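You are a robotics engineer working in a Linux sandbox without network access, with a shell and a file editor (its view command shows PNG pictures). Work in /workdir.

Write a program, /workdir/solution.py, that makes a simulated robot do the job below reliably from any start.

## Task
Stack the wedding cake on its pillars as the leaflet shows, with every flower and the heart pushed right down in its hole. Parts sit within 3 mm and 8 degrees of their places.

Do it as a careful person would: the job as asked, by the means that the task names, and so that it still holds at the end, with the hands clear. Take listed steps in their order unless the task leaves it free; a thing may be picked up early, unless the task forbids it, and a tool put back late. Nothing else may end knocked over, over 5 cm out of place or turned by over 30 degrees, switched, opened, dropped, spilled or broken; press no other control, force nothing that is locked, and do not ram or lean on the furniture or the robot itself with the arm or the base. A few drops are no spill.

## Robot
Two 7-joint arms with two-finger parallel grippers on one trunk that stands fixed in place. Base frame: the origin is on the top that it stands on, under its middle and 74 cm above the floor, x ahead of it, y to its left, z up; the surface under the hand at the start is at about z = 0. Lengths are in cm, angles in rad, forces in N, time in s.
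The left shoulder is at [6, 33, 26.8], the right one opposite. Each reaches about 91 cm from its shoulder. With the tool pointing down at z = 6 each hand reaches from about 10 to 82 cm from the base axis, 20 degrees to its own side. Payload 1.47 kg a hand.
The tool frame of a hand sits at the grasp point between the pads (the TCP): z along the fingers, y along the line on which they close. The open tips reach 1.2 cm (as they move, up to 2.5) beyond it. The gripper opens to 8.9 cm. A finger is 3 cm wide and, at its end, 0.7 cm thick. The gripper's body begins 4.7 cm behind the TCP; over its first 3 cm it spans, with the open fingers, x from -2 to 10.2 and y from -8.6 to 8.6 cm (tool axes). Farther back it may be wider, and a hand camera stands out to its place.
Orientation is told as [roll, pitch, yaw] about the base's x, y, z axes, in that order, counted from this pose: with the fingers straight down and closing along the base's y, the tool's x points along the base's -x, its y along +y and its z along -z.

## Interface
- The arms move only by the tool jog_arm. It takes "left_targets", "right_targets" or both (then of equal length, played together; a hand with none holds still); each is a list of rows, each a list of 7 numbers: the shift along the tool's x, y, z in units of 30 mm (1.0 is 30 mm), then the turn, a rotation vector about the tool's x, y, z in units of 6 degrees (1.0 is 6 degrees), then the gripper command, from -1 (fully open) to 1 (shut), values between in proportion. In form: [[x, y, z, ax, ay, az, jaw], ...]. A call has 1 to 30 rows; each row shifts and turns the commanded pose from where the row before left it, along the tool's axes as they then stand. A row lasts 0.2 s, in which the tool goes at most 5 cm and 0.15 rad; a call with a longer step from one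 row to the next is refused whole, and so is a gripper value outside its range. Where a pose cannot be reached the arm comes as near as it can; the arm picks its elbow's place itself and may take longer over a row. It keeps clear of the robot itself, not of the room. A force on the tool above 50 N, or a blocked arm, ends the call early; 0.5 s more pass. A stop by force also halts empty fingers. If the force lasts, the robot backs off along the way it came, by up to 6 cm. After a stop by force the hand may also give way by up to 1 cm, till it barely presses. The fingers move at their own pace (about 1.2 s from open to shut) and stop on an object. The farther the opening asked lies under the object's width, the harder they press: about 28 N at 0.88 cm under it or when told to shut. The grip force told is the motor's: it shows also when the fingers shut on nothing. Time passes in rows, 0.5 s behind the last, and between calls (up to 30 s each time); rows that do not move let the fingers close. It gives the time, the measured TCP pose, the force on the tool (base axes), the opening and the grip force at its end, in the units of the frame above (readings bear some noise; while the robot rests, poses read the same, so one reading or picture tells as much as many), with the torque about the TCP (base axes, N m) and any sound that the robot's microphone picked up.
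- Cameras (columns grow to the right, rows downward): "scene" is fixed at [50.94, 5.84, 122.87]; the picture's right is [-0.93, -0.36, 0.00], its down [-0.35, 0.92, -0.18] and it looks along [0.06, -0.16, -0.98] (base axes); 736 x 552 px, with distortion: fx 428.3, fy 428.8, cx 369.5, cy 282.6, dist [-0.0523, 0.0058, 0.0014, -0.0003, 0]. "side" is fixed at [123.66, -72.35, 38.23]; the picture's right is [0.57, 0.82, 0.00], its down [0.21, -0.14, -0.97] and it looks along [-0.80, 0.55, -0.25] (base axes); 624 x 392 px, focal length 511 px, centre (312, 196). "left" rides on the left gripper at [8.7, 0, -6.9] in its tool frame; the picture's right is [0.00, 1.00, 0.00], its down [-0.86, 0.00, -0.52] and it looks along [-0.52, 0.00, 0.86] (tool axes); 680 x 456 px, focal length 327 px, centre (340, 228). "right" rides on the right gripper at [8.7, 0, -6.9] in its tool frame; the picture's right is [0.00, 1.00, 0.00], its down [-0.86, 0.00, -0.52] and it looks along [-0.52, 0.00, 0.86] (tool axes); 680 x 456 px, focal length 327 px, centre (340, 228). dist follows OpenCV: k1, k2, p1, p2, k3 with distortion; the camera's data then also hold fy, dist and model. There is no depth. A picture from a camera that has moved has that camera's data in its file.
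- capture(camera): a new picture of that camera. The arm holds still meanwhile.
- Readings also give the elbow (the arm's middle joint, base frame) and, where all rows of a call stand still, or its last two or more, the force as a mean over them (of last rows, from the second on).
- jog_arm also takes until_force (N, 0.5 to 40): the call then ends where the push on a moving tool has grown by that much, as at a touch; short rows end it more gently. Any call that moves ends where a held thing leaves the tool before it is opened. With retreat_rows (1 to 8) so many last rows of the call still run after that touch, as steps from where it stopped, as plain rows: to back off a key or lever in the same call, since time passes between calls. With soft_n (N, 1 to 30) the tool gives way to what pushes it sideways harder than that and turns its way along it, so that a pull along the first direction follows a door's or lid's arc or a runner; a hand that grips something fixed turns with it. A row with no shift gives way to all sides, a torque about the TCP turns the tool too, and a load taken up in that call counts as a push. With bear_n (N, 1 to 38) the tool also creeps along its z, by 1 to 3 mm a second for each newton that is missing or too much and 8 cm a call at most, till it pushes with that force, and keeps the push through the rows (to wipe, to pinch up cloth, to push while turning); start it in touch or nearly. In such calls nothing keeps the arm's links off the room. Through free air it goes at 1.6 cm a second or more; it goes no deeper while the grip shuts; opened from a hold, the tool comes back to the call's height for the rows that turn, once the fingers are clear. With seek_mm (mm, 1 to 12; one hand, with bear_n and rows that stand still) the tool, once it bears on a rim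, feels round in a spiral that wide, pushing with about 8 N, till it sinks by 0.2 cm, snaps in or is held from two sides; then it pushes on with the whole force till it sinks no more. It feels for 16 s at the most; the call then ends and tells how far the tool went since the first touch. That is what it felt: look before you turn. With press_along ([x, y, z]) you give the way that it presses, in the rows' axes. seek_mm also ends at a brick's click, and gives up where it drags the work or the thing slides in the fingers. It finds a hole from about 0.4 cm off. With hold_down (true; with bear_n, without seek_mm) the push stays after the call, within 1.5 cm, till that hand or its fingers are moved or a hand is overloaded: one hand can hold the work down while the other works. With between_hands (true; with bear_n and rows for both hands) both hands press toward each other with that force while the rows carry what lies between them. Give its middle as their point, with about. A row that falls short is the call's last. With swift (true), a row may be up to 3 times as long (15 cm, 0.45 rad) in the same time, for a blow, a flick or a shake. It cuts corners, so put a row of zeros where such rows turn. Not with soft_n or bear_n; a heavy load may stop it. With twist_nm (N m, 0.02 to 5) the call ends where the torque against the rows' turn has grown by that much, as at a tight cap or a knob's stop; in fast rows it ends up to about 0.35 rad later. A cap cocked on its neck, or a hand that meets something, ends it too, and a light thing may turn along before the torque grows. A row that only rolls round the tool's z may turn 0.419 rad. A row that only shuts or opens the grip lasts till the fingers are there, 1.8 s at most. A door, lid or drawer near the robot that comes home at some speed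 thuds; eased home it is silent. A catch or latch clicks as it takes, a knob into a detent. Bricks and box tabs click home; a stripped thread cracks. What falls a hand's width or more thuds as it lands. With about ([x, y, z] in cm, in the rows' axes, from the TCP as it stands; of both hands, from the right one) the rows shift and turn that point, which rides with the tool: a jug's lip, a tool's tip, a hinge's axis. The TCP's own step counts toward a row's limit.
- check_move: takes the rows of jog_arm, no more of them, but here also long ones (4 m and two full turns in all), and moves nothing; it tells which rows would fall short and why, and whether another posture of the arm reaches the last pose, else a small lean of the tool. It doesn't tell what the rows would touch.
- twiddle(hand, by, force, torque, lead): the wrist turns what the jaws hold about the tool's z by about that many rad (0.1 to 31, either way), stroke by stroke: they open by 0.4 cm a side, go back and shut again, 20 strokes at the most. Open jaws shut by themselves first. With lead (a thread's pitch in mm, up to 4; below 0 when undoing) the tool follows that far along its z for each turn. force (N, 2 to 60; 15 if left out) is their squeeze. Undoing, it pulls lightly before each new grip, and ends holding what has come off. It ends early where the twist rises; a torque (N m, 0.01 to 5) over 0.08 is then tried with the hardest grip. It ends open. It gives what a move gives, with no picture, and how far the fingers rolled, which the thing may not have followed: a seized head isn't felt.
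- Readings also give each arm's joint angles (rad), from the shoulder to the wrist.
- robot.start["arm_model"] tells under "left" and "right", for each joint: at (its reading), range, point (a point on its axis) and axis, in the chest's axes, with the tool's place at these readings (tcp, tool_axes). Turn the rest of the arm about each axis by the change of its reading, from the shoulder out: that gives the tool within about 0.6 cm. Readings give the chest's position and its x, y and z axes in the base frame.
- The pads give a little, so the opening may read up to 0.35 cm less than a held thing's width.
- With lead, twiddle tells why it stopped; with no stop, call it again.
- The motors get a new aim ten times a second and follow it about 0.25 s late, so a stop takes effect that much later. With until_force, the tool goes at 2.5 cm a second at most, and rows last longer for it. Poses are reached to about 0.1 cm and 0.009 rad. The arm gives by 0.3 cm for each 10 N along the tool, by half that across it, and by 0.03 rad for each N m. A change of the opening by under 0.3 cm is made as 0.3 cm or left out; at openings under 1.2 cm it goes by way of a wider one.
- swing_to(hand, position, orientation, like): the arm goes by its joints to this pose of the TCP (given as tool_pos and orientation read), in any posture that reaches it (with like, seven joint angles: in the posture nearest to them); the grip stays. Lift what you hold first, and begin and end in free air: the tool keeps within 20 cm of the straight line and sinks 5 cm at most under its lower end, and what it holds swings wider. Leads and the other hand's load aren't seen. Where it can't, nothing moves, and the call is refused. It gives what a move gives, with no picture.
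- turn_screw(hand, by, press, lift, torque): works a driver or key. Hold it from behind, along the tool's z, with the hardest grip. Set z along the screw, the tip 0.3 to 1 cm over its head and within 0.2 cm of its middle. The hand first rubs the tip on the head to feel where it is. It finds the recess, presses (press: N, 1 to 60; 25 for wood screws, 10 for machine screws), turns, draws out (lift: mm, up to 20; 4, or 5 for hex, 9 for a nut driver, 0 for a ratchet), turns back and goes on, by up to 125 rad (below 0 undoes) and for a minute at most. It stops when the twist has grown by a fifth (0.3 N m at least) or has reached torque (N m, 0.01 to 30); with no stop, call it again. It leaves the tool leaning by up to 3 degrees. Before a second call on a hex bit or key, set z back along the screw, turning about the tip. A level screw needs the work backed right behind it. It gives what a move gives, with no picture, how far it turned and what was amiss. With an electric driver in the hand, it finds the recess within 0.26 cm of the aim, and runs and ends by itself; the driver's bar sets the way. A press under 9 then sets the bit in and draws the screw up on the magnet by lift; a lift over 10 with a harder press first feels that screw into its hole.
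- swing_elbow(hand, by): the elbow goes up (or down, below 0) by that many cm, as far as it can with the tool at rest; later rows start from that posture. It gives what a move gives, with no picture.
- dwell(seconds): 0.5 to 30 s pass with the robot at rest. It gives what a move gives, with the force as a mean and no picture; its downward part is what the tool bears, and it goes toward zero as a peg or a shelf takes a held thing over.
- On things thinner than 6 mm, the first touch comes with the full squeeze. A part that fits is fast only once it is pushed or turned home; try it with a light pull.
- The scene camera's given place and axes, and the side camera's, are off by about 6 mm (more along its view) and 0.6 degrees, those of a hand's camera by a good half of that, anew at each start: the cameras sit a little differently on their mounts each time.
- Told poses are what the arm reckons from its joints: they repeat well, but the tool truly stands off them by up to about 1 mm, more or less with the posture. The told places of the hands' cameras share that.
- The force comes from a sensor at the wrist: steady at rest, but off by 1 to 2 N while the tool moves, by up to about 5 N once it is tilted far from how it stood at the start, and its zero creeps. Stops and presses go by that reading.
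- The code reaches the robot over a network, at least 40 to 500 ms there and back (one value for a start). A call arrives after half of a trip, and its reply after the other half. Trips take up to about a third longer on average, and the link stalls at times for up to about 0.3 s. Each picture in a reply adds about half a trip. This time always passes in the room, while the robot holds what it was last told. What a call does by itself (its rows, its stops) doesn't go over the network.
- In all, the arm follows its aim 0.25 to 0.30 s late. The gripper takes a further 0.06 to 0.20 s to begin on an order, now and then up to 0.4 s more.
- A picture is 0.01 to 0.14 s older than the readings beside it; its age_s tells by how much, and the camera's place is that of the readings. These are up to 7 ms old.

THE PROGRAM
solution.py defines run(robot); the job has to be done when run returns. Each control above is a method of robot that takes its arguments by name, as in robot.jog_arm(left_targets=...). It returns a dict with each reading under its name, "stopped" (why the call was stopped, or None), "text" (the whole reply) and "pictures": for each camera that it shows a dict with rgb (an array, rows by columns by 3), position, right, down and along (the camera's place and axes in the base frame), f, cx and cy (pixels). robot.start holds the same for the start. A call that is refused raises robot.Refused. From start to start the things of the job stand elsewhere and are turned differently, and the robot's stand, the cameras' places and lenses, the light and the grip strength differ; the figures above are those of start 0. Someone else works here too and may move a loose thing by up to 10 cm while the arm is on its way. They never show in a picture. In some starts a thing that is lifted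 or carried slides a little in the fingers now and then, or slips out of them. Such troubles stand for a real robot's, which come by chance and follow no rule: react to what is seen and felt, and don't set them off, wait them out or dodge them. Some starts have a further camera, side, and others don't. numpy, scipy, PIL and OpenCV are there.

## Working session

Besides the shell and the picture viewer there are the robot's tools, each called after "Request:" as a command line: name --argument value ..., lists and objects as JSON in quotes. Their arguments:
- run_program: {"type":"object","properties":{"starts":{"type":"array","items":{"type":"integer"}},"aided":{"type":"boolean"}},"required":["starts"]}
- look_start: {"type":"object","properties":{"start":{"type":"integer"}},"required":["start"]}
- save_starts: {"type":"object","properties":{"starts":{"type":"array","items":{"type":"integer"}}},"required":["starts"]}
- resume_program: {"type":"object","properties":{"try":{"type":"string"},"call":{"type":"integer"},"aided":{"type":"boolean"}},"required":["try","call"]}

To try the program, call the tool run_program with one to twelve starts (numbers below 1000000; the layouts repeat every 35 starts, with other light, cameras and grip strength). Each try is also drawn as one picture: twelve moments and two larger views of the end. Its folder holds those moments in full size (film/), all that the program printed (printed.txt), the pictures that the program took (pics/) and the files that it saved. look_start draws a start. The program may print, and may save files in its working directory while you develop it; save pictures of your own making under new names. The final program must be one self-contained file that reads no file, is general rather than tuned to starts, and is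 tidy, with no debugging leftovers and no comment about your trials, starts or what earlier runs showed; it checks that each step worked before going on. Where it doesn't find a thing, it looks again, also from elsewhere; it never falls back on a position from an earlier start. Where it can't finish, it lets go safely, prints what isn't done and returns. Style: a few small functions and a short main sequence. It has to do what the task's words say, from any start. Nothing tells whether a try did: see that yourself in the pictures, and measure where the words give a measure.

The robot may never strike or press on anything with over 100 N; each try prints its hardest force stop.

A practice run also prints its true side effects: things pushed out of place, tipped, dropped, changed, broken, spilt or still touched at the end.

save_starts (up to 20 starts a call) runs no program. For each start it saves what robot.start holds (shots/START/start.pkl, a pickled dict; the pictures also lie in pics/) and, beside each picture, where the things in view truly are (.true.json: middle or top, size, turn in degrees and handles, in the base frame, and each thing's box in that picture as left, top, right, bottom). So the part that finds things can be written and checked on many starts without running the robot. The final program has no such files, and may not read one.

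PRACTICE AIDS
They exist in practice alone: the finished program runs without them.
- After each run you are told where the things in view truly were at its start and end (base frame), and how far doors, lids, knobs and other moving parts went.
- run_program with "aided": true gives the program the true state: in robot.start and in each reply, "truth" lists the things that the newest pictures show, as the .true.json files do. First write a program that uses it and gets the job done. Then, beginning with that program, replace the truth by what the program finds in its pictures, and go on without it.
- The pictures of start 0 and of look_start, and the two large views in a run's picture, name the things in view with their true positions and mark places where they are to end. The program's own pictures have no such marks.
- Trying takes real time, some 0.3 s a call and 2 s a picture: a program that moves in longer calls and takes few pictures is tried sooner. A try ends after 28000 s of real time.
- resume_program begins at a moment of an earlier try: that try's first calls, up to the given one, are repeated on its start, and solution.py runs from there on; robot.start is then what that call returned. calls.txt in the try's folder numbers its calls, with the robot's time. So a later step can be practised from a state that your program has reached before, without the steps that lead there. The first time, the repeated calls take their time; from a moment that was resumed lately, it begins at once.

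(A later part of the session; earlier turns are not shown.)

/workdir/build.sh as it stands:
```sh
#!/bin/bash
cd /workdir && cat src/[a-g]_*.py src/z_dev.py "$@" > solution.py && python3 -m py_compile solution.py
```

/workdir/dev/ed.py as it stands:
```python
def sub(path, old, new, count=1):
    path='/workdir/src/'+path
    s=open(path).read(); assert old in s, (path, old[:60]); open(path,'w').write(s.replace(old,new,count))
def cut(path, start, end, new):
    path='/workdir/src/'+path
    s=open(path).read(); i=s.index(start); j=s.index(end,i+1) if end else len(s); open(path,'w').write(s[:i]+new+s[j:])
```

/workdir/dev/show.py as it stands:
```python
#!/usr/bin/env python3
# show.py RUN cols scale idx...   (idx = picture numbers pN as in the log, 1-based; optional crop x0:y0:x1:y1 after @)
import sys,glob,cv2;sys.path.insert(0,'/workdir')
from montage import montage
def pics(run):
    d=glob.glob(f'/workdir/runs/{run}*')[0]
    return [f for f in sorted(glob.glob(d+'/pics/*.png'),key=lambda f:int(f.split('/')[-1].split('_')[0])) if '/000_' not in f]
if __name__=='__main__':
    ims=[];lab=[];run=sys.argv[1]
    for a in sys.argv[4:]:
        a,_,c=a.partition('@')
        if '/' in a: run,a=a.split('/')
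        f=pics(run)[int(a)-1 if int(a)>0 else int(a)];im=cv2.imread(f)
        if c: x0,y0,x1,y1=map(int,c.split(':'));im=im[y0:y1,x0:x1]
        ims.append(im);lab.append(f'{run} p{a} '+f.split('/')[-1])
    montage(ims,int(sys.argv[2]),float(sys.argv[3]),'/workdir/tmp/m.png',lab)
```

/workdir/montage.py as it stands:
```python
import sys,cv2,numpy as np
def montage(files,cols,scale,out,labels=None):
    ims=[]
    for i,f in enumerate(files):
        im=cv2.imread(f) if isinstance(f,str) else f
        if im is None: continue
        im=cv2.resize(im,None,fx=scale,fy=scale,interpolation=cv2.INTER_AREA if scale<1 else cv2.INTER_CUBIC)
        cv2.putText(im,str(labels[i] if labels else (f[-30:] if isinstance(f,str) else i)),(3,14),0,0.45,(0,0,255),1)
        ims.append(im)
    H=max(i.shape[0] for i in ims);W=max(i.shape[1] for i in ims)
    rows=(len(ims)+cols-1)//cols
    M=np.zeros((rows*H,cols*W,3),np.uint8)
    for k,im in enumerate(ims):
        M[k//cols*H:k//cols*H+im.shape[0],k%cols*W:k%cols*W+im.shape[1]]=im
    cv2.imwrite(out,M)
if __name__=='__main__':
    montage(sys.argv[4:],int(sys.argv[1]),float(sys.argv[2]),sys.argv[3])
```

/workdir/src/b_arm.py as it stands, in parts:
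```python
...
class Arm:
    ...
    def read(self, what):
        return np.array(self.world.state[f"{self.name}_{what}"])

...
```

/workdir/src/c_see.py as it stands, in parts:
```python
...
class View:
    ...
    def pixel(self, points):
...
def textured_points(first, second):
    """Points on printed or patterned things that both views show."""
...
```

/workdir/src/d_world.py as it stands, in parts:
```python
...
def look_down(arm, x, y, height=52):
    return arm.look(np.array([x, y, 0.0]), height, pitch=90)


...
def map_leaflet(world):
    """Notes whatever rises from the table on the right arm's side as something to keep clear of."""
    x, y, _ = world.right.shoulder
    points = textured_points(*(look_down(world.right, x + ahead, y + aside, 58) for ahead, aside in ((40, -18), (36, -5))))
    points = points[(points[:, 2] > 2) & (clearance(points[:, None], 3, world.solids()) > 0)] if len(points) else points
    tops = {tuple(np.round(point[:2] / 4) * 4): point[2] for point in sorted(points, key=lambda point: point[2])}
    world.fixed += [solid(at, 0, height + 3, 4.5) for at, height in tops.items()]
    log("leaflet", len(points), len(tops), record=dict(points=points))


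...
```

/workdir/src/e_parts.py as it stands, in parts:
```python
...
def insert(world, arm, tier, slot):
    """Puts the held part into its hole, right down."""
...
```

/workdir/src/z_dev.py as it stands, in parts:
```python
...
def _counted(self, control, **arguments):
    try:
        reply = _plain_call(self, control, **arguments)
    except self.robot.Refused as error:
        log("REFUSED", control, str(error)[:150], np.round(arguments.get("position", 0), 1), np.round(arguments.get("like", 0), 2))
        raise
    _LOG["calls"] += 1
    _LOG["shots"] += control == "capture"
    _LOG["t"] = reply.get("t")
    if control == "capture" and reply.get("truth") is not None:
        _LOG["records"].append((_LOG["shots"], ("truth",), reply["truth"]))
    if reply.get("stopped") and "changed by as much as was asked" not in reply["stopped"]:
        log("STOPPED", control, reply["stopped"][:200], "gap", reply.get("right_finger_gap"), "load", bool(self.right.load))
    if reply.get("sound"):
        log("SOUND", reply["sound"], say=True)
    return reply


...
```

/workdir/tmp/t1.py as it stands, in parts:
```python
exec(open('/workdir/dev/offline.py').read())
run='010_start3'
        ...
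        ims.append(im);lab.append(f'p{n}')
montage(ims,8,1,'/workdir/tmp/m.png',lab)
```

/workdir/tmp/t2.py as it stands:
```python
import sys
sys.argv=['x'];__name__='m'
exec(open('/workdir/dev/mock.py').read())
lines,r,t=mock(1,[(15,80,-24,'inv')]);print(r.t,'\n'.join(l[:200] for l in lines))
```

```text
truly, at the end (base frame, cm): bottom cake tier middle [44.7, -7.3, 4.4], turned 137.0 degrees; large sugar rose middle [69.4, -36.6, 3.6], turned 135.0 degrees; large sugar rose middle [65.2, -32.4, 3.6], turned 135.0 degrees; large sugar rose middle [61.0, -28.1, 3.6], turned 135.0 degrees; long cake pillar middle [65.5, -40.6, 7.4], turned 135.0 degrees; long cake pillar middle [61.2, -36.3, 7.4], turned 135.0 degrees; long cake pillar middle [57.0, -32.1, 7.4], turned 135.0 degrees; middle cake tier middle [22.9, 5.6, 7.0], turned 139.0 degrees; small sugar rose middle [72.6, -7.8, 2.2], turned 3.0 degrees; small sugar rose middle [69.2, -28.4, 3.4], turned 135.0 degrees; small sugar rose middle [64.9, -24.2, 3.4], turned 135.0 degrees; short cake pillar middle [60.7, -19.9, 6.6], turned 135.0 degrees; short cake pillar middle [56.7, -23.9, 6.6], turned 135.0 degrees; short cake pillar middle [52.7, -27.9, 6.6], turned 135.0 degrees; top cake tier middle [24.0, 25.9, 6.7], turned 139.0 degrees; yellow sugar daisy middle [77.4, -28.7, 3.2], turned 135.0 degrees
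Traceback (most recent call last):
  File "solution.py", line 1344, in run
    survey(world)
    ~~~~~~^^^^^^^
  File "solution.py", line 820, in survey
    map_leaflet(world)
    ~~~~~~~~~~~^^^^^^^
  File "solution.py", line 812, in map_leaflet
    log("leaflet", len(points), len(tops), record=dict(points=points))
    ~~~^^^^^^^^^^^^^^^^^^^^^^^^^^^^^^^^^^^^^^^^^^^^^^^^^^^^^^^^^^^^^^^
  File "solution.py", line 1324, in log
    stamp = f"[{_LOG['calls']}|p{_LOG['shots']}|{_LOG['t']:.0f}s|{(_time.time() - _LOG['began']) / 60:.0f}m]"
                                                ^^^^^^^^^^^^^^^
TypeError: unsupported format string passed to NoneType.__format__

During handling of the above exception, another exception occurred:

Traceback (most recent call last):
  File "solution.py", line 1380, in run
    log("CRASH", traceback.format_exc()[-700:], record=dump(world))
    ~~~^^^^^^^^^^^^^^^^^^^^^^^^^^^^^^^^^^^^^^^^^^^^^^^^^^^^^^^^^^^^
  File "solution.py", line 1324, in log
    stamp = f"[{_LOG['calls']}|p{_LOG['shots']}|{_LOG['t']:.0f}s|{(_time.time() - _LOG['began']) / 60:.0f}m]"
                                                ^^^^^^^^^^^^^^^
TypeError: unsupported format string passed to NoneType.__format__

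start 17: the program crashed; ended at 15 s after 8 calls; force stops 0; side effects: none; picture: runs/011_start17/film.png
truly, at the start (base frame, cm): bottom cake tier middle [46.9, -6.3, 4.4], turned 142.0 degrees; large sugar rose middle [69.4, -36.6, 3.6], turned 135.0 degrees; large sugar rose middle [65.2, -32.4, 3.6], turned 135.0 degrees; large sugar rose middle [61.0, -28.1, 3.6], turned 135.0 degrees; long cake pillar middle [65.5, -40.6, 7.4], turned 135.0 degrees; long cake pillar middle [61.2, -36.3, 7.4], turned 135.0 degrees; long cake pillar middle [57.0, -32.1, 7.4], turned 135.0 degrees; middle cake tier middle [20.4, 8.7, 7.0], turned 132.0 degrees; small sugar rose middle [69.9, -8.8, 2.2], turned -154.0 degrees; small sugar rose middle [69.2, -28.4, 3.4], turned 135.0 degrees; small sugar rose middle [64.9, -24.2, 3.4], turned 135.0 degrees; short cake pillar middle [60.7, -19.9, 6.6], turned 135.0 degrees; short cake pillar middle [56.7, -23.9, 6.6], turned 135.0 degrees; short cake pillar middle [52.7, -27.9, 6.6], turned 135.0 degrees; top cake tier middle [23.8, 28.7, 6.7], turned 132.0 degrees; yellow sugar daisy middle [81.4, -26.2, 0.8], turned -151.0 degrees
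truly, at the end (base frame, cm): bottom cake tier middle [46.9, -6.3, 4.4], turned 142.0 degrees; large sugar rose middle [69.4, -36.6, 3.6], turned 135.0 degrees; large sugar rose middle [65.2, -32.4, 3.6], turned 135.0 degrees; large sugar rose middle [61.0, -28.1, 3.6], turned 135.0 degrees; long cake pillar middle [65.5, -40.6, 7.4], turned 135.0 degrees; long cake pillar middle [61.2, -36.3, 7.4], turned 135.0 degrees; long cake pillar middle [57.0, -32.1, 7.4], turned 135.0 degrees; middle cake tier middle [20.4, 8.7, 7.0], turned 132.0 degrees; small sugar rose middle [69.9, -8.8, 2.2], turned -154.0 degrees; small sugar rose middle [69.2, -28.4, 3.4], turned 135.0 degrees; small sugar rose middle [64.9, -24.2, 3.4], turned 135.0 degrees; short cake pillar middle [60.7, -19.9, 6.6], turned 135.0 degrees; short cake pillar middle [56.7, -23.9, 6.6], turned 135.0 degrees; short cake pillar middle [52.7, -27.9, 6.6], turned 135.0 degrees; top cake tier middle [23.8, 28.7, 6.7], turned 132.0 degrees; yellow sugar daisy middle [81.4, -26.2, 0.8], turned -151.0 degrees
Traceback (most recent call last):
  File "solution.py", line 1344, in run
    survey(world)
    ~~~~~~^^^^^^^
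  File "solution.py", line 820, in survey
    map_leaflet(world)
    ~~~~~~~~~~~^^^^^^^
  File "solution.py", line 812, in map_leaflet
    log("leaflet", len(points), len(tops), record=dict(points=points))
    ~~~^^^^^^^^^^^^^^^^^^^^^^^^^^^^^^^^^^^^^^^^^^^^^^^^^^^^^^^^^^^^^^^
  File "solution.py", line 1324, in log
    stamp = f"[{_LOG['calls']}|p{_LOG['shots']}|{_LOG['t']:.0f}s|{(_time.time() - _LOG['began']) / 60:.0f}m]"
                                                ^^^^^^^^^^^^^^^
TypeError: unsupported format string passed to NoneType.__format__

During handling of the above exception, another exception occurred:

Traceback (most recent call last):
  File "solution.py", line 1380, in run
    log("CRASH", traceback.format_exc()[-700:], record=dump(world))
    ~~~^^^^^^^^^^^^^^^^^^^^^^^^^^^^^^^^^^^^^^^^^^^^^^^^^^^^^^^^^^^^
  File "solution.py", line 1324, in log
    stamp = f"[{_LOG['calls']}|p{_LOG['shots']}|{_LOG['t']:.0f}s|{(_time.time() - _LOG['began']) / 60:.0f}m]"
                                                ^^^^^^^^^^^^^^^
TypeError: unsupported format string passed to NoneType.__format__

start 21: the program crashed; ended at 15 s after 8 calls; force stops 0; side effects: none; picture: runs/011_start21/film.png
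truly, at the start (base frame, cm): bottom cake tier middle [35.4, -9.8, 4.4], turned 136.0 degrees; large sugar rose middle [62.4, -36.6, 3.6], turned 135.0 degrees; large sugar rose middle [58.1, -32.4, 3.6], turned 135.0 degrees; large sugar rose middle [53.9, -28.1, 3.6], turned 135.0 degrees; long cake pillar middle [58.4, -40.6, 7.4], turned 135.0 degrees; long cake pillar middle [54.2, -36.3, 7.4], turned 135.0 degrees; long cake pillar middle [49.9, -32.1, 7.4], turned 135.0 degrees; middle cake tier middle [16.6, 6.9, 7.0], turned 136.0 degrees; small sugar rose middle [66.3, -32.7, 3.4], turned 135.0 degrees; small sugar rose middle [62.1, -28.4, 3.4], turned 135.0 degrees; small sugar rose middle [57.8, -24.2, 3.4], turned 135.0 degrees; short cake pillar middle [53.6, -19.9, 6.6], turned 135.0 degrees; short cake pillar middle [49.6, -23.9, 6.6], turned 135.0 degrees; short cake pillar middle [45.7, -27.9, 6.6], turned 135.0 degrees; top cake tier middle [19.6, 26.7, 6.7], turned 134.0 degrees; yellow sugar daisy middle [57.2, -10.7, 2.0], turned 59.0 degrees
truly, at the end (base frame, cm): bottom cake tier middle [35.4, -9.8, 4.4], turned 136.0 degrees; large sugar rose middle [62.4, -36.6, 3.6], turned 135.0 degrees; large sugar rose middle [58.1, -32.4, 3.6], turned 135.0 degrees; large sugar rose middle [53.9, -28.1, 3.6], turned 135.0 degrees; long cake pillar middle [58.4, -40.6, 7.4], turned 135.0 degrees; long cake pillar middle [54.2, -36.3, 7.4], turned 135.0 degrees; long cake pillar middle [49.9, -32.1, 7.4], turned 135.0 degrees; middle cake tier middle [16.6, 6.9, 7.0], turned 136.0 degrees; small sugar rose middle [66.3, -32.7, 3.4], turned 135.0 degrees; small sugar rose middle [62.1, -28.4, 3.4], turned 135.0 degrees; small sugar rose middle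 [57.8, -24.2, 3.4], turned 135.0 degrees; short cake pillar middle [53.6, -19.9, 6.6], turned 135.0 degrees; short cake pillar middle [49.6, -23.9, 6.6], turned 135.0 degrees; short cake pillar middle [45.7, -27.9, 6.6], turned 135.0 degrees; top cake tier middle [19.6, 26.7, 6.7], turned 134.0 degrees; yellow sugar daisy middle [57.2, -10.7, 2.0], turned 59.0 degrees
Traceback (most recent call last):
  File "solution.py", line 1344, in run
    survey(world)
    ~~~~~~^^^^^^^
  File "solution.py", line 820, in survey
    map_leaflet(world)
    ~~~~~~~~~~~^^^^^^^
  File "solution.py", line 812, in map_leaflet
    log("leaflet", len(points), len(tops), record=dict(points=points))
    ~~~^^^^^^^^^^^^^^^^^^^^^^^^^^^^^^^^^^^^^^^^^^^^^^^^^^^^^^^^^^^^^^^
  File "solution.py", line 1324, in log
    stamp = f"[{_LOG['calls']}|p{_LOG['shots']}|{_LOG['t']:.0f}s|{(_time.time() - _LOG['began']) / 60:.0f}m]"
                                                ^^^^^^^^^^^^^^^
TypeError: unsupported format string passed to NoneType.__format__

During handling of the above exception, another exception occurred:

Traceback (most recent call last):
  File "solution.py", line 1380, in run
    log("CRASH", traceback.format_exc()[-700:], record=dump(world))
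    ~~~^^^^^^^^^^^^^^^^^^^^^^^^^^^^^^^^^^^^^^^^^^^^^^^^^^^^^^^^^^^^
  File "solution.py", line 1324, in log
    stamp = f"[{_LOG['calls']}|p{_LOG['shots']}|{_LOG['t']:.0f}s|{(_time.time() - _LOG['began']) / 60:.0f}m]"
                                                ^^^^^^^^^^^^^^^
TypeError: unsupported format string passed to NoneType.__format__

start 22: the program crashed; ended at 14 s after 8 calls; force stops 0; side effects: none; picture: runs/011_start22/film.png
truly, at the start (base frame, cm): bottom cake tier middle [45.9, -4.7, 4.4], turned -134.0 degrees; large sugar rose middle [69.4, -36.6, 3.6], turned 135.0 degrees; large sugar rose middle [65.2, -32.4, 3.6], turned 135.0 degrees; large sugar rose middle [61.0, -28.1, 3.6], turned 135.0 degrees; long cake pillar middle [65.5, -40.6, 7.4], turned 135.0 degrees; long cake pillar middle [61.2, -36.3, 7.4], turned 135.0 degrees; long cake pillar middle [57.0, -32.1, 7.4], turned 135.0 degrees; middle cake tier middle [20.2, 8.1, 7.0], turned 131.0 degrees; small sugar rose middle [62.1, -44.4, 2.2], turned -161.0 degrees; small sugar rose middle [52.2, -21.5, 2.2], turned 69.0 degrees; small sugar rose middle [64.9, -24.2, 3.4], turned 135.0 degrees; short cake pillar middle [60.7, -19.9, 6.6], turned 135.0 degrees; short cake pillar middle [56.7, -23.9, 6.6], turned 135.0 degrees; short cake pillar middle [52.7, -27.9, 6.6], turned 135.0 degrees; top cake tier middle [24.2, 28.0, 6.7], turned 131.0 degrees; yellow sugar daisy middle [77.4, -28.7, 3.2], turned 135.0 degrees
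truly, at the end (base frame, cm): bottom cake tier middle [45.9, -4.7, 4.4], turned -134.0 degrees; large sugar rose middle [69.4, -36.6, 3.6], turned 135.0 degrees; large sugar rose middle [65.2, -32.4, 3.6], turned 135.0 degrees; large sugar rose middle [61.0, -28.1, 3.6], turned 135.0 degrees; long cake pillar middle [65.5, -40.6, 7.4], turned 135.0 degrees; long cake pillar middle [61.2, -36.3, 7.4], turned 135.0 degrees; long cake pillar middle [57.0, -32.1, 7.4], turned 135.0 degrees; middle cake tier middle [20.2, 8.1, 7.0], turned 131.0 degrees; small sugar rose middle [62.1, -44.4, 2.2], turned -161.0 degrees; small sugar rose middle [52.2, -21.5, 2.2], turned 69.0 degrees; small sugar rose middle [64.9, -24.2, 3.4], turned 135.0 degrees; short cake pillar middle [60.7, -19.9, 6.6], turned 135.0 degrees; short cake pillar middle [56.7, -23.9, 6.6], turned 135.0 degrees; short cake pillar middle [52.7, -27.9, 6.6], turned 135.0 degrees; top cake tier middle [24.2, 28.0, 6.7], turned 131.0 degrees; yellow sugar daisy middle [77.4, -28.7, 3.2], turned 135.0 degrees
Traceback (most recent call last):
  File "solution.py", line 1344, in run
    survey(world)
    ~~~~~~^^^^^^^
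  File "solution.py", line 820, in survey
    map_leaflet(world)
    ~~~~~~~~~~~^^^^^^^
  File "solution.py", line 812, in map_leaflet
    log("leaflet", len(points), len(tops), record=dict(points=points))
    ~~~^^^^^^^^^^^^^^^^^^^^^^^^^^^^^^^^^^^^^^^^^^^^^^^^^^^^^^^^^^^^^^^
  File "solution.py", line 1324, in log
    stamp = f"[{_LOG['calls']}|p{_LOG['shots']}|{_LOG['t']:.0f}s|{(_time.time() - _LOG['began']) / 60:.0f}m]"
                                                ^^^^^^^^^^^^^^^
TypeError: unsupported format string passed to NoneType.__format__

During handling of the above exception, another exception occurred:

Traceback (most recent call last):
  File "solution.py", line 1380, in run
    log("CRASH", traceback.format_exc()[-700:], record=dump(world))
    ~~~^^^^^^^^^^^^^^^^^^^^^^^^^^^^^^^^^^^^^^^^^^^^^^^^^^^^^^^^^^^^
  File "solution.py", line 1324, in log
    stamp = f"[{_LOG['calls']}|p{_LOG['shots']}|{_LOG['t']:.0f}s|{(_time.time() - _LOG['began']) / 60:.0f}m]"
                                                ^^^^^^^^^^^^^^^
TypeError: unsupported format string passed to NoneType.__format__

start 24: the program crashed; ended at 14 s after 8 calls; force stops 0; side effects: none; picture: runs/011_start24/film.png
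truly, at the start (base frame, cm): bottom cake tier middle [47.1, -6.0, 4.4], turned 139.0 degrees; large sugar rose middle [69.4, -36.6, 3.6], turned 135.0 degrees; large sugar rose middle [65.2, -32.4, 3.6], turned 135.0 degrees; large sugar rose middle [61.0, -28.1, 3.6], turned 135.0 degrees; long cake pillar middle [65.5, -40.6, 7.4], turned 135.0 degrees; long cake pillar middle [61.2, -36.3, 7.4], turned 135.0 degrees; long cake pillar middle [57.0, -32.1, 7.4], turned 135.0 degrees; middle cake tier middle [23.0, 6.5, 7.0], turned 135.0 degrees; small sugar rose middle [73.4, -32.7, 3.4], turned 135.0 degrees; small sugar rose middle [69.2, -28.4, 3.4], turned 135.0 degrees; small sugar rose middle [64.9, -24.2, 3.4], turned 135.0 degrees; short cake pillar middle [60.7, -19.9, 6.6], turned 135.0 degrees; short cake pillar middle [56.7, -23.9, 6.6], turned 135.0 degrees; short cake pillar middle [52.7, -27.9, 6.6], turned 135.0 degrees; top cake tier middle [25.5, 26.6, 6.7], turned 135.0 degrees; yellow sugar daisy middle [77.4, -28.7, 3.2], turned 135.0 degrees
truly, at the end (base frame, cm): bottom cake tier middle [47.1, -6.0, 4.4], turned 139.0 degrees; large sugar rose middle [69.4, -36.6, 3.6], turned 135.0 degrees; large sugar rose middle [65.2, -32.4, 3.6], turned 135.0 degrees; large sugar rose middle [61.0, -28.1, 3.6], turned 135.0 degrees; long cake pillar middle [65.5, -40.6, 7.4], turned 135.0 degrees; long cake pillar middle [61.2, -36.3, 7.4], turned 135.0 degrees; long cake pillar middle [57.0, -32.1, 7.4], turned 135.0 degrees; middle cake tier middle [23.0, 6.5, 7.0], turned 135.0 degrees; small sugar rose middle [73.4, -32.7, 3.4], turned 135.0 degrees; small sugar rose middle [69.2, -28.4, 3.4], turned 135.0 degrees; small sugar rose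 middle [64.9, -24.2, 3.4], turned 135.0 degrees; short cake pillar middle [60.7, -19.9, 6.6], turned 135.0 degrees; short cake pillar middle [56.7, -23.9, 6.6], turned 135.0 degrees; short cake pillar middle [52.7, -27.9, 6.6], turned 135.0 degrees; top cake tier middle [25.5, 26.6, 6.7], turned 135.0 degrees; yellow sugar daisy middle [77.4, -28.7, 3.2], turned 135.0 degrees
Traceback (most recent call last):
  File "solution.py", line 1344, in run
    survey(world)
    ~~~~~~^^^^^^^
  File "solution.py", line 820, in survey
    map_leaflet(world)
    ~~~~~~~~~~~^^^^^^^
  File "solution.py", line 812, in map_leaflet
    log("leaflet", len(points), len(tops), record=dict(points=points))
    ~~~^^^^^^^^^^^^^^^^^^^^^^^^^^^^^^^^^^^^^^^^^^^^^^^^^^^^^^^^^^^^^^^
  File "solution.py", line 1324, in log
    stamp = f"[{_LOG['calls']}|p{_LOG['shots']}|{_LOG['t']:.0f}s|{(_time.time() - _LOG['began']) / 60:.0f}m]"
                                                ^^^^^^^^^^^^^^^
TypeError: unsupported format string passed to NoneType.__format__

During handling of the above exception, another exception occurred:

Traceback (most recent call last):
  File "solution.py", line 1380, in run
    log("CRASH", traceback.format_exc()[-700:], record=dump(world))
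    ~~~^^^^^^^^^^^^^^^^^^^^^^^^^^^^^^^^^^^^^^^^^^^^^^^^^^^^^^^^^^^^
  File "solution.py", line 1324, in log
    stamp = f"[{_LOG['calls']}|p{_LOG['shots']}|{_LOG['t']:.0f}s|{(_time.time() - _LOG['began']) / 60:.0f}m]"
                                                ^^^^^^^^^^^^^^^
TypeError: unsupported format string passed to NoneType.__format__

start 28: the program crashed; ended at 13 s after 8 calls; force stops 0; side effects: none; picture: runs/011_start28/film.png
truly, at the start (base frame, cm): bottom cake tier middle [42.7, -10.0, 4.4], turned 133.0 degrees; large sugar rose middle [69.4, -36.6, 3.6], turned 135.0 degrees; large sugar rose middle [65.2, -32.4, 3.6], turned 135.0 degrees; large sugar rose middle [61.0, -28.1, 3.6], turned 135.0 degrees; long cake pillar middle [65.5, -40.6, 7.4], turned 135.0 degrees; long cake pillar middle [61.2, -36.3, 7.4], turned 135.0 degrees; long cake pillar middle [57.0, -32.1, 7.4], turned 135.0 degrees; middle cake tier middle [22.8, 6.7, 7.0], turned 137.0 degrees; small sugar rose middle [62.4, -43.9, 2.2], turned 154.0 degrees; small sugar rose middle [69.2, -28.4, 3.4], turned 135.0 degrees; small sugar rose middle [64.9, -24.2, 3.4], turned 135.0 degrees; short cake pillar middle [60.7, -19.9, 6.6], turned 135.0 degrees; short cake pillar middle [56.7, -23.9, 6.6], turned 135.0 degrees; short cake pillar middle [52.7, -27.9, 6.6], turned 135.0 degrees; top cake tier middle [24.6, 26.9, 6.7], turned 137.0 degrees; yellow sugar daisy middle [77.4, -28.7, 3.2], turned 135.0 degrees
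truly, at the end (base frame, cm): bottom cake tier middle [42.7, -10.0, 4.4], turned 133.0 degrees; large sugar rose middle [69.4, -36.6, 3.6], turned 135.0 degrees; large sugar rose middle [65.2, -32.4, 3.6], turned 135.0 degrees; large sugar rose middle [61.0, -28.1, 3.6], turned 135.0 degrees; long cake pillar middle [65.5, -40.6, 7.4], turned 135.0 degrees; long cake pillar middle [61.2, -36.3, 7.4], turned 135.0 degrees; long cake pillar middle [57.0, -32.1, 7.4], turned 135.0 degrees; middle cake tier middle [22.8, 6.7, 7.0], turned 137.0 degrees; small sugar rose middle [62.4, -43.9, 2.2], turned 154.0 degrees; small sugar rose middle [69.2, -28.4, 3.4], turned 135.0 degrees; small sugar rose middle [64.9, -24.2, 3.4], turned 135.0 degrees; short cake pillar middle [60.7, -19.9, 6.6], turned 135.0 degrees; short cake pillar middle [56.7, -23.9, 6.6], turned 135.0 degrees; short cake pillar middle [52.7, -27.9, 6.6], turned 135.0 degrees; top cake tier middle [24.6, 26.9, 6.7], turned 137.0 degrees; yellow sugar daisy middle [77.4, -28.7, 3.2], turned 135.0 degrees
Traceback (most recent call last):
  File "solution.py", line 1344, in run
    survey(world)
    ~~~~~~^^^^^^^
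  File "solution.py", line 820, in survey
    map_leaflet(world)
    ~~~~~~~~~~~^^^^^^^
  File "solution.py", line 812, in map_leaflet
    log("leaflet", len(points), len(tops), record=dict(points=points))
    ~~~^^^^^^^^^^^^^^^^^^^^^^^^^^^^^^^^^^^^^^^^^^^^^^^^^^^^^^^^^^^^^^^
  File "solution.py", line 1324, in log
    stamp = f"[{_LOG['calls']}|p{_LOG['shots']}|{_LOG['t']:.0f}s|{(_time.time() - _LOG['began']) / 60:.0f}m]"
                                                ^^^^^^^^^^^^^^^
TypeError: unsupported format string passed to NoneType.__format__

During handling of the above exception, another exception occurred:

Traceback (most recent call last):
  File "solution.py", line 1380, in run
    log("CRASH", traceback.format_exc()[-700:], record=dump(world))
    ~~~^^^^^^^^^^^^^^^^^^^^^^^^^^^^^^^^^^^^^^^^^^^^^^^^^^^^^^^^^^^^
  File "solution.py", line 1324, in log
    stamp = f"[{_LOG['calls']}|p{_LOG['shots']}|{_LOG['t']:.0f}s|{(_time.time() - _LOG['began']) / 60:.0f}m]"
                                                ^^^^^^^^^^^^^^^
TypeError: unsupported format string passed to NoneType.__format__
```

```bash
cd /workdir && sed -i 's/_LOG\["t"\] = reply.get("t")/_LOG["t"] = reply.get("t") or _LOG["t"]/' src/z_dev.py && for d in runs/011_*; do echo $d $(stat -c '%y' $d/pics/* | sort | sed -n '1p;$p' | cut -c12-19) $(stat -c '%y' $d/solution.py $d/film.png | cut -c12-19); done; cat runs/011_start1/calls.txt | cut -c1-150; ls runs/011_start1/pics
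```

```text
runs/011_start1 00:00:00 00:00:00 12:54:24 00:00:00
runs/011_start10 00:00:00 00:00:00 12:55:11 00:00:00
runs/011_start11 00:00:00 00:00:00 12:54:31 00:00:00
runs/011_start17 00:00:00 00:00:00 12:55:59 00:00:00
runs/011_start2 00:00:00 00:00:00 12:55:09 00:00:00
runs/011_start21 00:00:00 00:00:00 12:56:01 00:00:00
runs/011_start22 00:00:00 00:00:00 12:54:30 00:00:00
runs/011_start24 00:00:00 00:00:00 12:55:16 00:00:00
runs/011_start28 00:00:00 00:00:00 12:55:58 00:00:00
runs/011_start4 00:00:00 00:00:00 12:55:15 00:00:00
runs/011_start7 00:00:00 00:00:00 12:55:55 00:00:00
runs/011_start8 00:00:00 00:00:00 12:54:28 00:00:00
1 4.0 s swing_to
2 4.3 s capture
3 8.3 s swing_to
4 8.6 s capture
5 11.5 s swing_to
6 11.7 s capture
7 13.4 s swing_to
8 13.7 s capture
000_left.json
000_left.png
000_right.json
000_right.png
000_scene.json
000_scene.png
000_side.json
000_side.png
002_right.json
002_right.png
005_left.json
005_left.png
007_right.json
007_right.png
010_right.json
010_right.png
```

```bash
cd /workdir && ./build.sh && cat > tmp/t3.py <<'EOF'
exec(open('/workdir/dev/offline.py').read())
import matplotlib;matplotlib.use('Agg');import matplotlib.pyplot as plt
fig,ax=plt.subplots(3,4,figsize=(14,10))
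for a,i in zip(ax.ravel(),(1,2,4,7,8,10,11,17,21,22,24,28)):
    f=pics(f'011_start{i}/') if 0 else sorted(glob.glob(f'/workdir/runs/011_start{i}/pics/0[01]*_right.png'))[-2:]
    P=textured_points(*map(V,f));P=P[P[:,2]>2];a.scatter(P[:,0],P[:,1],c=P[:,2],vmin=0,vmax=28,s=8);a.set_title(f'{i} {len(P)} {P[:,2].max():.0f}');a.set_xlim(0,80);a.set_ylim(-85,0);a.set_aspect(1)
plt.tight_layout();plt.savefig('/workdir/tmp/m.png',dpi=70)
EOF
python3 tmp/t3.py
```

```text
Traceback (most recent call last):
  File "/workdir/tmp/t3.py", line 2, in <module>
    import matplotlib;matplotlib.use('Agg');import matplotlib.pyplot as plt
    ^^^^^^^^^^^^^^^^^
ModuleNotFoundError: No module named 'matplotlib'
```

View /workdir/tmp/m.png

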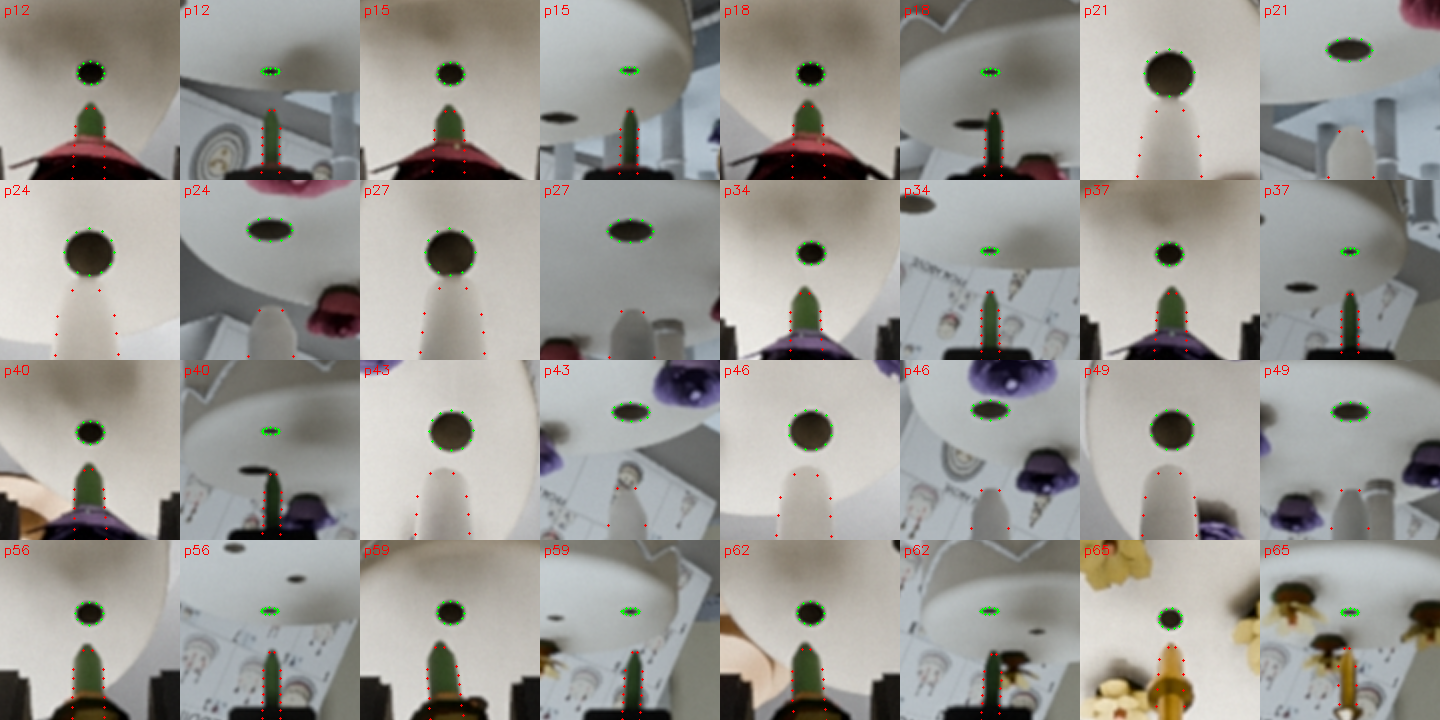

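```bash
cd /workdir && cat > tmp/t3.py <<'EOF'
exec(open('/workdir/dev/offline.py').read())
ims=[];lab=[]
for i in (1,2,4,7,8,10,11,17,21,22,24,28):
    f=sorted(glob.glob(f'/workdir/runs/011_start{i}/pics/0[01]*_right.png'))[-2:]
    vs=list(map(V,f));P=textured_points(*vs);P=P[P[:,2]>2];im=cv2.imread(f[0])
    for u,p in zip(vs[0].pixel(P),P): cv2.circle(im,tuple(u.astype(int)),3,(0,int(255-p[2]*9),int(p[2]*9)),-1)
    ims.append(im);lab.append(f'{i} n={len(P)} top {P[:,2].max():.0f}')
montage(ims,4,.45,'/workdir/tmp/m.png',lab)
EOF
python3 tmp/t3.py
```

```text
(no output)
```

View /workdir/tmp/m.png

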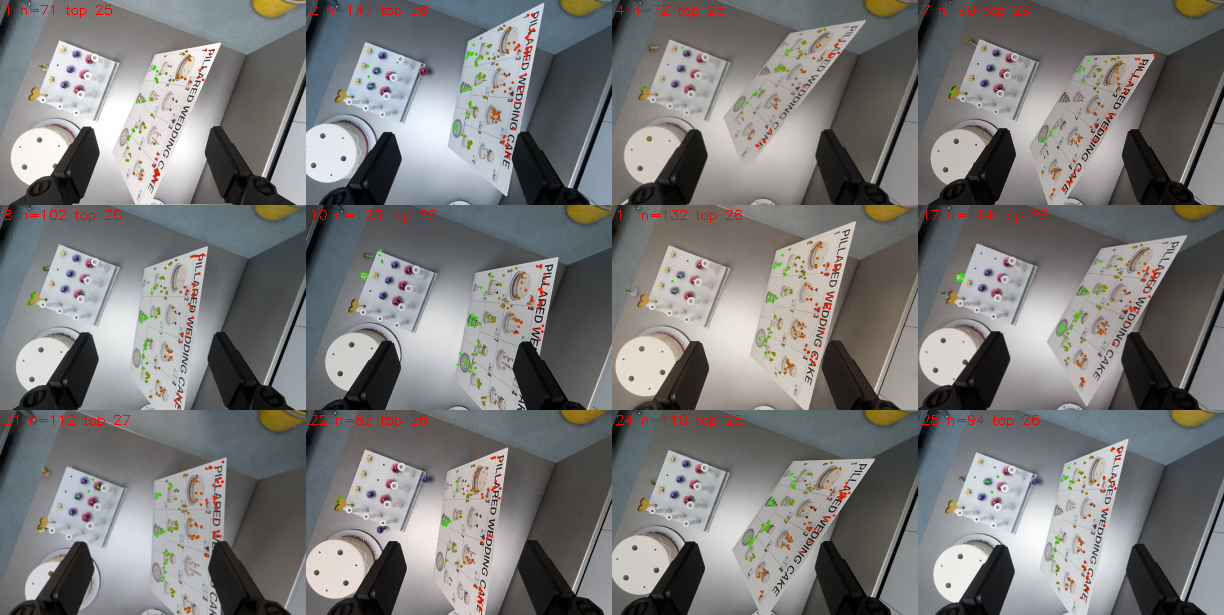

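```bash
cd /workdir && python3 - <<'EOF'
import sys;sys.path.insert(0,'dev')
from ed import *
sub('d_world.py',"""    points = textured_points(*(look_down(world.right, x + ahead, y + aside, 58) for ahead, aside in ((40, -18), (36, -5))))
""","""    views = [look_down(world.right, x + ahead, y + aside, 58) for ahead, aside in ((42, -18), (35, -5), (26, -14))]
    points = np.concatenate([textured_points(*pair) for pair in combinations(views, 2)])
""")
EOF
./build.sh tmp/scenA.py && python3 tmp/t2.py | head -3
```

```text
"<string>", line 1379, in run
  File "<string>", line 779, in capture
  File "<string>", line 774, in call
```

Request:
run_program --starts '[1,4,11,22]' --aided true

```text
start 1: the program ran to its end; ended at 289 s after 159 calls; force stops 0; side effects: pressed on prep table with the arm or base; picture: runs/012_start1/film.png
truly, at the start (base frame, cm): bottom cake tier middle [44.5, -8.7, 4.4], turned 127.0 degrees; large sugar rose middle [69.4, -36.6, 3.6], turned 135.0 degrees; large sugar rose middle [65.2, -32.4, 3.6], turned 135.0 degrees; large sugar rose middle [61.0, -28.1, 3.6], turned 135.0 degrees; long cake pillar middle [65.5, -40.6, 7.4], turned 135.0 degrees; long cake pillar middle [61.2, -36.3, 7.4], turned 135.0 degrees; long cake pillar middle [57.0, -32.1, 7.4], turned 135.0 degrees; middle cake tier middle [21.4, 9.2, 7.0], turned 133.0 degrees; small sugar rose middle [73.4, -32.7, 3.4], turned 135.0 degrees; small sugar rose middle [69.2, -28.4, 3.4], turned 135.0 degrees; small sugar rose middle [64.9, -24.2, 3.4], turned 135.0 degrees; short cake pillar middle [60.7, -19.9, 6.6], turned 135.0 degrees; short cake pillar middle [56.7, -23.9, 6.6], turned 135.0 degrees; short cake pillar middle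 [52.7, -27.9, 6.6], turned 135.0 degrees; top cake tier middle [24.4, 29.3, 6.7], turned 133.0 degrees; yellow sugar daisy middle [77.4, -28.7, 3.2], turned 135.0 degrees
truly, at the end (base frame, cm): bottom cake tier middle [44.5, -8.7, 4.4], turned 127.0 degrees; large sugar rose middle [69.4, -36.6, 3.6], turned 135.0 degrees; large sugar rose middle [65.2, -32.4, 3.6], turned 135.0 degrees; large sugar rose middle [61.0, -28.1, 3.6], turned 135.0 degrees; long cake pillar middle [65.5, -40.6, 7.4], turned 135.0 degrees; long cake pillar middle [61.2, -36.3, 7.4], turned 135.0 degrees; long cake pillar middle [39.7, -12.4, 7.8], turned 136.0 degrees; middle cake tier middle [21.4, 9.2, 7.0], turned 133.0 degrees; small sugar rose middle [73.4, -32.7, 3.4], turned 135.0 degrees; small sugar rose middle [69.2, -28.4, 3.4], turned 135.0 degrees; small sugar rose middle [64.9, -24.2, 3.4], turned 135.0 degrees; short cake pillar middle [60.7, -19.9, 6.6], turned 135.0 degrees; short cake pillar middle [56.7, -23.9, 6.6], turned 135.0 degrees; short cake pillar middle [52.7, -27.9, 6.6], turned 135.0 degrees; top cake tier middle [24.4, 29.3, 6.7], turned 133.0 degrees; yellow sugar daisy middle [77.4, -28.7, 3.2], turned 135.0 degrees
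[55|p25|107s|7m] RETRY Trouble('a daisy is not where it was')
[81|p32|162s|10m] RETRY Trouble('the right arm was stopped on its way')
[89|p35|177s|11m] RETRY Trouble('the right arm was stopped on its way')
[97|p38|192s|12m] RETRY Trouble('the right arm was stopped on its way')
[105|p41|206s|13m] RETRY Trouble('the right arm was stopped on its way')
[113|p44|222s|14m] RETRY Trouble('the right arm was stopped on its way')
[118|p46|229s|14m] TROUBLE a daisy could not be set into the bottom tier
[140|p50|263s|17m] DONE pillar
[159|p55|289s|19m] end

start 4: the program ran to its end; ended at 241 s after 146 calls; force stops 0; side effects: none; picture: runs/012_start4/film.png
truly, at the start (base frame, cm): bottom cake tier middle [44.5, -9.9, 4.4], turned 139.0 degrees; large sugar rose middle [69.4, -36.6, 3.6], turned 135.0 degrees; large sugar rose middle [65.2, -32.4, 3.6], turned 135.0 degrees; large sugar rose middle [61.0, -28.1, 3.6], turned 135.0 degrees; long cake pillar middle [65.5, -40.6, 7.4], turned 135.0 degrees; long cake pillar middle [61.2, -36.3, 7.4], turned 135.0 degrees; long cake pillar middle [57.0, -32.1, 7.4], turned 135.0 degrees; middle cake tier middle [24.5, 8.0, 7.0], turned 139.0 degrees; small sugar rose middle [73.4, -32.7, 3.4], turned 135.0 degrees; small sugar rose middle [69.2, -28.4, 3.4], turned 135.0 degrees; small sugar rose middle [64.9, -24.2, 3.4], turned 135.0 degrees; short cake pillar middle [60.7, -19.9, 6.6], turned 135.0 degrees; short cake pillar middle [56.7, -23.9, 6.6], turned 135.0 degrees; short cake pillar middle [52.7, -27.9, 6.6], turned 135.0 degrees; top cake tier middle [25.5, 28.3, 6.7], turned 139.0 degrees; yellow sugar daisy middle [77.4, -28.7, 3.2], turned 135.0 degrees
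truly, at the end (base frame, cm): bottom cake tier middle [44.5, -9.9, 4.4], turned 139.0 degrees; large sugar rose middle [69.4, -36.6, 3.6], turned 135.0 degrees; large sugar rose middle [65.2, -32.4, 3.6], turned 135.0 degrees; large sugar rose middle [61.0, -28.1, 3.6], turned 135.0 degrees; long cake pillar middle [65.5, -40.6, 7.4], turned 135.0 degrees; long cake pillar middle [61.2, -36.3, 7.4], turned 135.0 degrees; long cake pillar middle [40.5, -14.4, 7.8], turned 135.0 degrees; middle cake tier middle [24.5, 8.0, 7.0], turned 139.0 degrees; small sugar rose middle [73.4, -32.7, 3.4], turned 135.0 degrees; small sugar rose middle [69.2, -28.4, 3.4], turned 135.0 degrees; small sugar rose middle [64.9, -24.2, 3.4], turned 135.0 degrees; short cake pillar middle [60.7, -19.9, 6.6], turned 135.0 degrees; short cake pillar middle [56.7, -23.9, 6.6], turned 135.0 degrees; short cake pillar middle [52.7, -27.9, 6.6], turned 135.0 degrees; top cake tier middle [25.5, 28.3, 6.7], turned 139.0 degrees; yellow sugar daisy middle [77.4, -28.7, 3.2], turned 135.0 degrees
[36|p17|66s|4m] RETRY Trouble('the right hand has no room or reach there')
[48|p22|86s|5m] RETRY Trouble('the right hand has no room or reach there')
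[60|p27|106s|7m] RETRY Trouble('the right hand has no room or reach there')
[72|p32|126s|8m] RETRY Trouble('the right hand has no room or reach there')
[101|p39|179s|12m] RETRY Trouble('the right arm was stopped on its way')
[108|p42|189s|12m] RETRY Trouble('the right arm was stopped on its way')
[112|p44|194s|13m] TROUBLE a daisy could not be set into the bottom tier
[127|p48|216s|14m] DONE pillar
[146|p53|241s|16m] end

start 11: the program ran to its end; ended at 899 s after 479 calls; force stops 0; side effects: none; picture: runs/012_start11/film.png
truly, at the start (base frame, cm): bottom cake tier middle [44.7, -7.3, 4.4], turned 137.0 degrees; large sugar rose middle [69.4, -36.6, 3.6], turned 135.0 degrees; large sugar rose middle [65.2, -32.4, 3.6], turned 135.0 degrees; large sugar rose middle [61.0, -28.1, 3.6], turned 135.0 degrees; long cake pillar middle [65.5, -40.6, 7.4], turned 135.0 degrees; long cake pillar middle [61.2, -36.3, 7.4], turned 135.0 degrees; long cake pillar middle [57.0, -32.1, 7.4], turned 135.0 degrees; middle cake tier middle [22.9, 5.6, 7.0], turned 139.0 degrees; small sugar rose middle [72.6, -7.8, 2.2], turned 3.0 degrees; small sugar rose middle [69.2, -28.4, 3.4], turned 135.0 degrees; small sugar rose middle [64.9, -24.2, 3.4], turned 135.0 degrees; short cake pillar middle [60.7, -19.9, 6.6], turned 135.0 degrees; short cake pillar middle [56.7, -23.9, 6.6], turned 135.0 degrees; short cake pillar middle [52.7, -27.9, 6.6], turned 135.0 degrees; top cake tier middle [24.0, 25.9, 6.7], turned 139.0 degrees; yellow sugar daisy middle [77.4, -28.7, 3.2], turned 135.0 degrees
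truly, at the end (base frame, cm): bottom cake tier middle [44.7, -7.3, 4.4], turned 137.0 degrees; large sugar rose middle [69.4, -36.6, 3.6], turned 135.0 degrees; large sugar rose middle [65.2, -32.4, 3.6], turned 135.0 degrees; large sugar rose middle [61.0, -28.1, 3.6], turned 135.0 degrees; long cake pillar middle [65.5, -40.6, 7.4], turned 135.0 degrees; long cake pillar middle [61.2, -36.3, 7.4], turned 135.0 degrees; long cake pillar middle [40.6, -11.6, 7.8], turned -120.0 degrees; middle cake tier middle [22.9, 5.6, 7.0], turned 139.0 degrees; small sugar rose middle [72.6, -7.8, 2.2], turned 3.0 degrees; small sugar rose middle [69.2, -28.4, 3.4], turned 135.0 degrees; small sugar rose middle [64.9, -24.2, 3.4], turned 135.0 degrees; short cake pillar middle [60.7, -19.9, 6.6], turned 135.0 degrees; short cake pillar middle [56.7, -23.9, 6.6], turned 135.0 degrees; short cake pillar middle [52.7, -27.9, 6.6], turned 135.0 degrees; top cake tier middle [24.0, 25.9, 6.7], turned 139.0 degrees; yellow sugar daisy middle [77.4, -28.7, 3.2], turned 135.0 degrees
[83|p40|168s|10m] RETRY Trouble('a small rose is nowhere to be seen')
[147|p70|284s|18m] RETRY Trouble('a small rose is nowhere to be seen')
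[209|p100|403s|25m] RETRY Trouble('a small rose is nowhere to be seen')
[271|p130|518s|32m] RETRY Trouble('a small rose is nowhere to be seen')
[333|p160|632s|36m] RETRY Trouble('a small rose is nowhere to be seen')
[395|p190|746s|42m] RETRY Trouble('a small rose is nowhere to be seen')
[457|p220|858s|48m] RETRY Trouble('a small rose is nowhere to be seen')
[462|p222|866s|49m] TROUBLE a small rose could not be set into the bottom tier
[479|p226|899s|51m] DONE pillar
^^^^^^^^^^^^^^^^^^^^^^^^^
  File "solution.py", line 348, in choose
    raise Trouble(f"the {self.name} hand has no room or reach there")
<run_path>.Trouble: the right hand has no room or reach there

[479|p226|899s|51m] end

start 22: the program ran to its end; ended at 258 s after 156 calls; force stops 0; side effects: none; picture: runs/012_start22/film.png
truly, at the start (base frame, cm): bottom cake tier middle [45.9, -4.7, 4.4], turned -134.0 degrees; large sugar rose middle [69.4, -36.6, 3.6], turned 135.0 degrees; large sugar rose middle [65.2, -32.4, 3.6], turned 135.0 degrees; large sugar rose middle [61.0, -28.1, 3.6], turned 135.0 degrees; long cake pillar middle [65.5, -40.6, 7.4], turned 135.0 degrees; long cake pillar middle [61.2, -36.3, 7.4], turned 135.0 degrees; long cake pillar middle [57.0, -32.1, 7.4], turned 135.0 degrees; middle cake tier middle [20.2, 8.1, 7.0], turned 131.0 degrees; small sugar rose middle [62.1, -44.4, 2.2], turned -161.0 degrees; small sugar rose middle [52.2, -21.5, 2.2], turned 69.0 degrees; small sugar rose middle [64.9, -24.2, 3.4], turned 135.0 degrees; short cake pillar middle [60.7, -19.9, 6.6], turned 135.0 degrees; short cake pillar middle [56.7, -23.9, 6.6], turned 135.0 degrees; short cake pillar middle [52.7, -27.9, 6.6], turned 135.0 degrees; top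 cake tier middle [24.2, 28.0, 6.7], turned 131.0 degrees; yellow sugar daisy middle [77.4, -28.7, 3.2], turned 135.0 degrees
truly, at the end (base frame, cm): bottom cake tier middle [45.9, -4.7, 4.4], turned -134.0 degrees; large sugar rose middle [69.4, -36.6, 3.6], turned 135.0 degrees; large sugar rose middle [65.2, -32.4, 3.6], turned 135.0 degrees; large sugar rose middle [61.0, -28.1, 3.6], turned 135.0 degrees; long cake pillar middle [65.5, -40.6, 7.4], turned 134.0 degrees; long cake pillar middle [61.2, -36.3, 7.4], turned 135.0 degrees; long cake pillar middle [50.2, -8.9, 7.8], turned 135.0 degrees; middle cake tier middle [20.2, 8.1, 7.0], turned 131.0 degrees; small sugar rose middle [53.1, -2.7, 8.5], turned 52.0 degrees; small sugar rose middle [44.0, -12.1, 8.5], turned 113.0 degrees; small sugar rose middle [64.9, -24.2, 3.4], turned 135.0 degrees; short cake pillar middle [60.7, -19.9, 6.6], turned 135.0 degrees; short cake pillar middle [56.7, -23.9, 6.6], turned 135.0 degrees; short cake pillar middle [52.7, -27.9, 6.6], turned 135.0 degrees; top cake tier middle [24.2, 28.0, 6.7], turned 131.0 degrees; yellow sugar daisy middle [77.4, -28.7, 3.2], turned 135.0 degrees
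[43|p18|80s|6m] RETRY Trouble('the fingers did not get hold of a small rose')
[81|p31|138s|10m] DONE small rose
[102|p39|174s|12m] RETRY Trouble('the left hand finds no clear way')
[128|p46|214s|15m] DONE small rose
[132|p47|221s|16m] RETRY Trouble('a long pillar is not where it was')
[156|p54|258s|19m] DONE pillar
[156|p54|258s|19m] end
```

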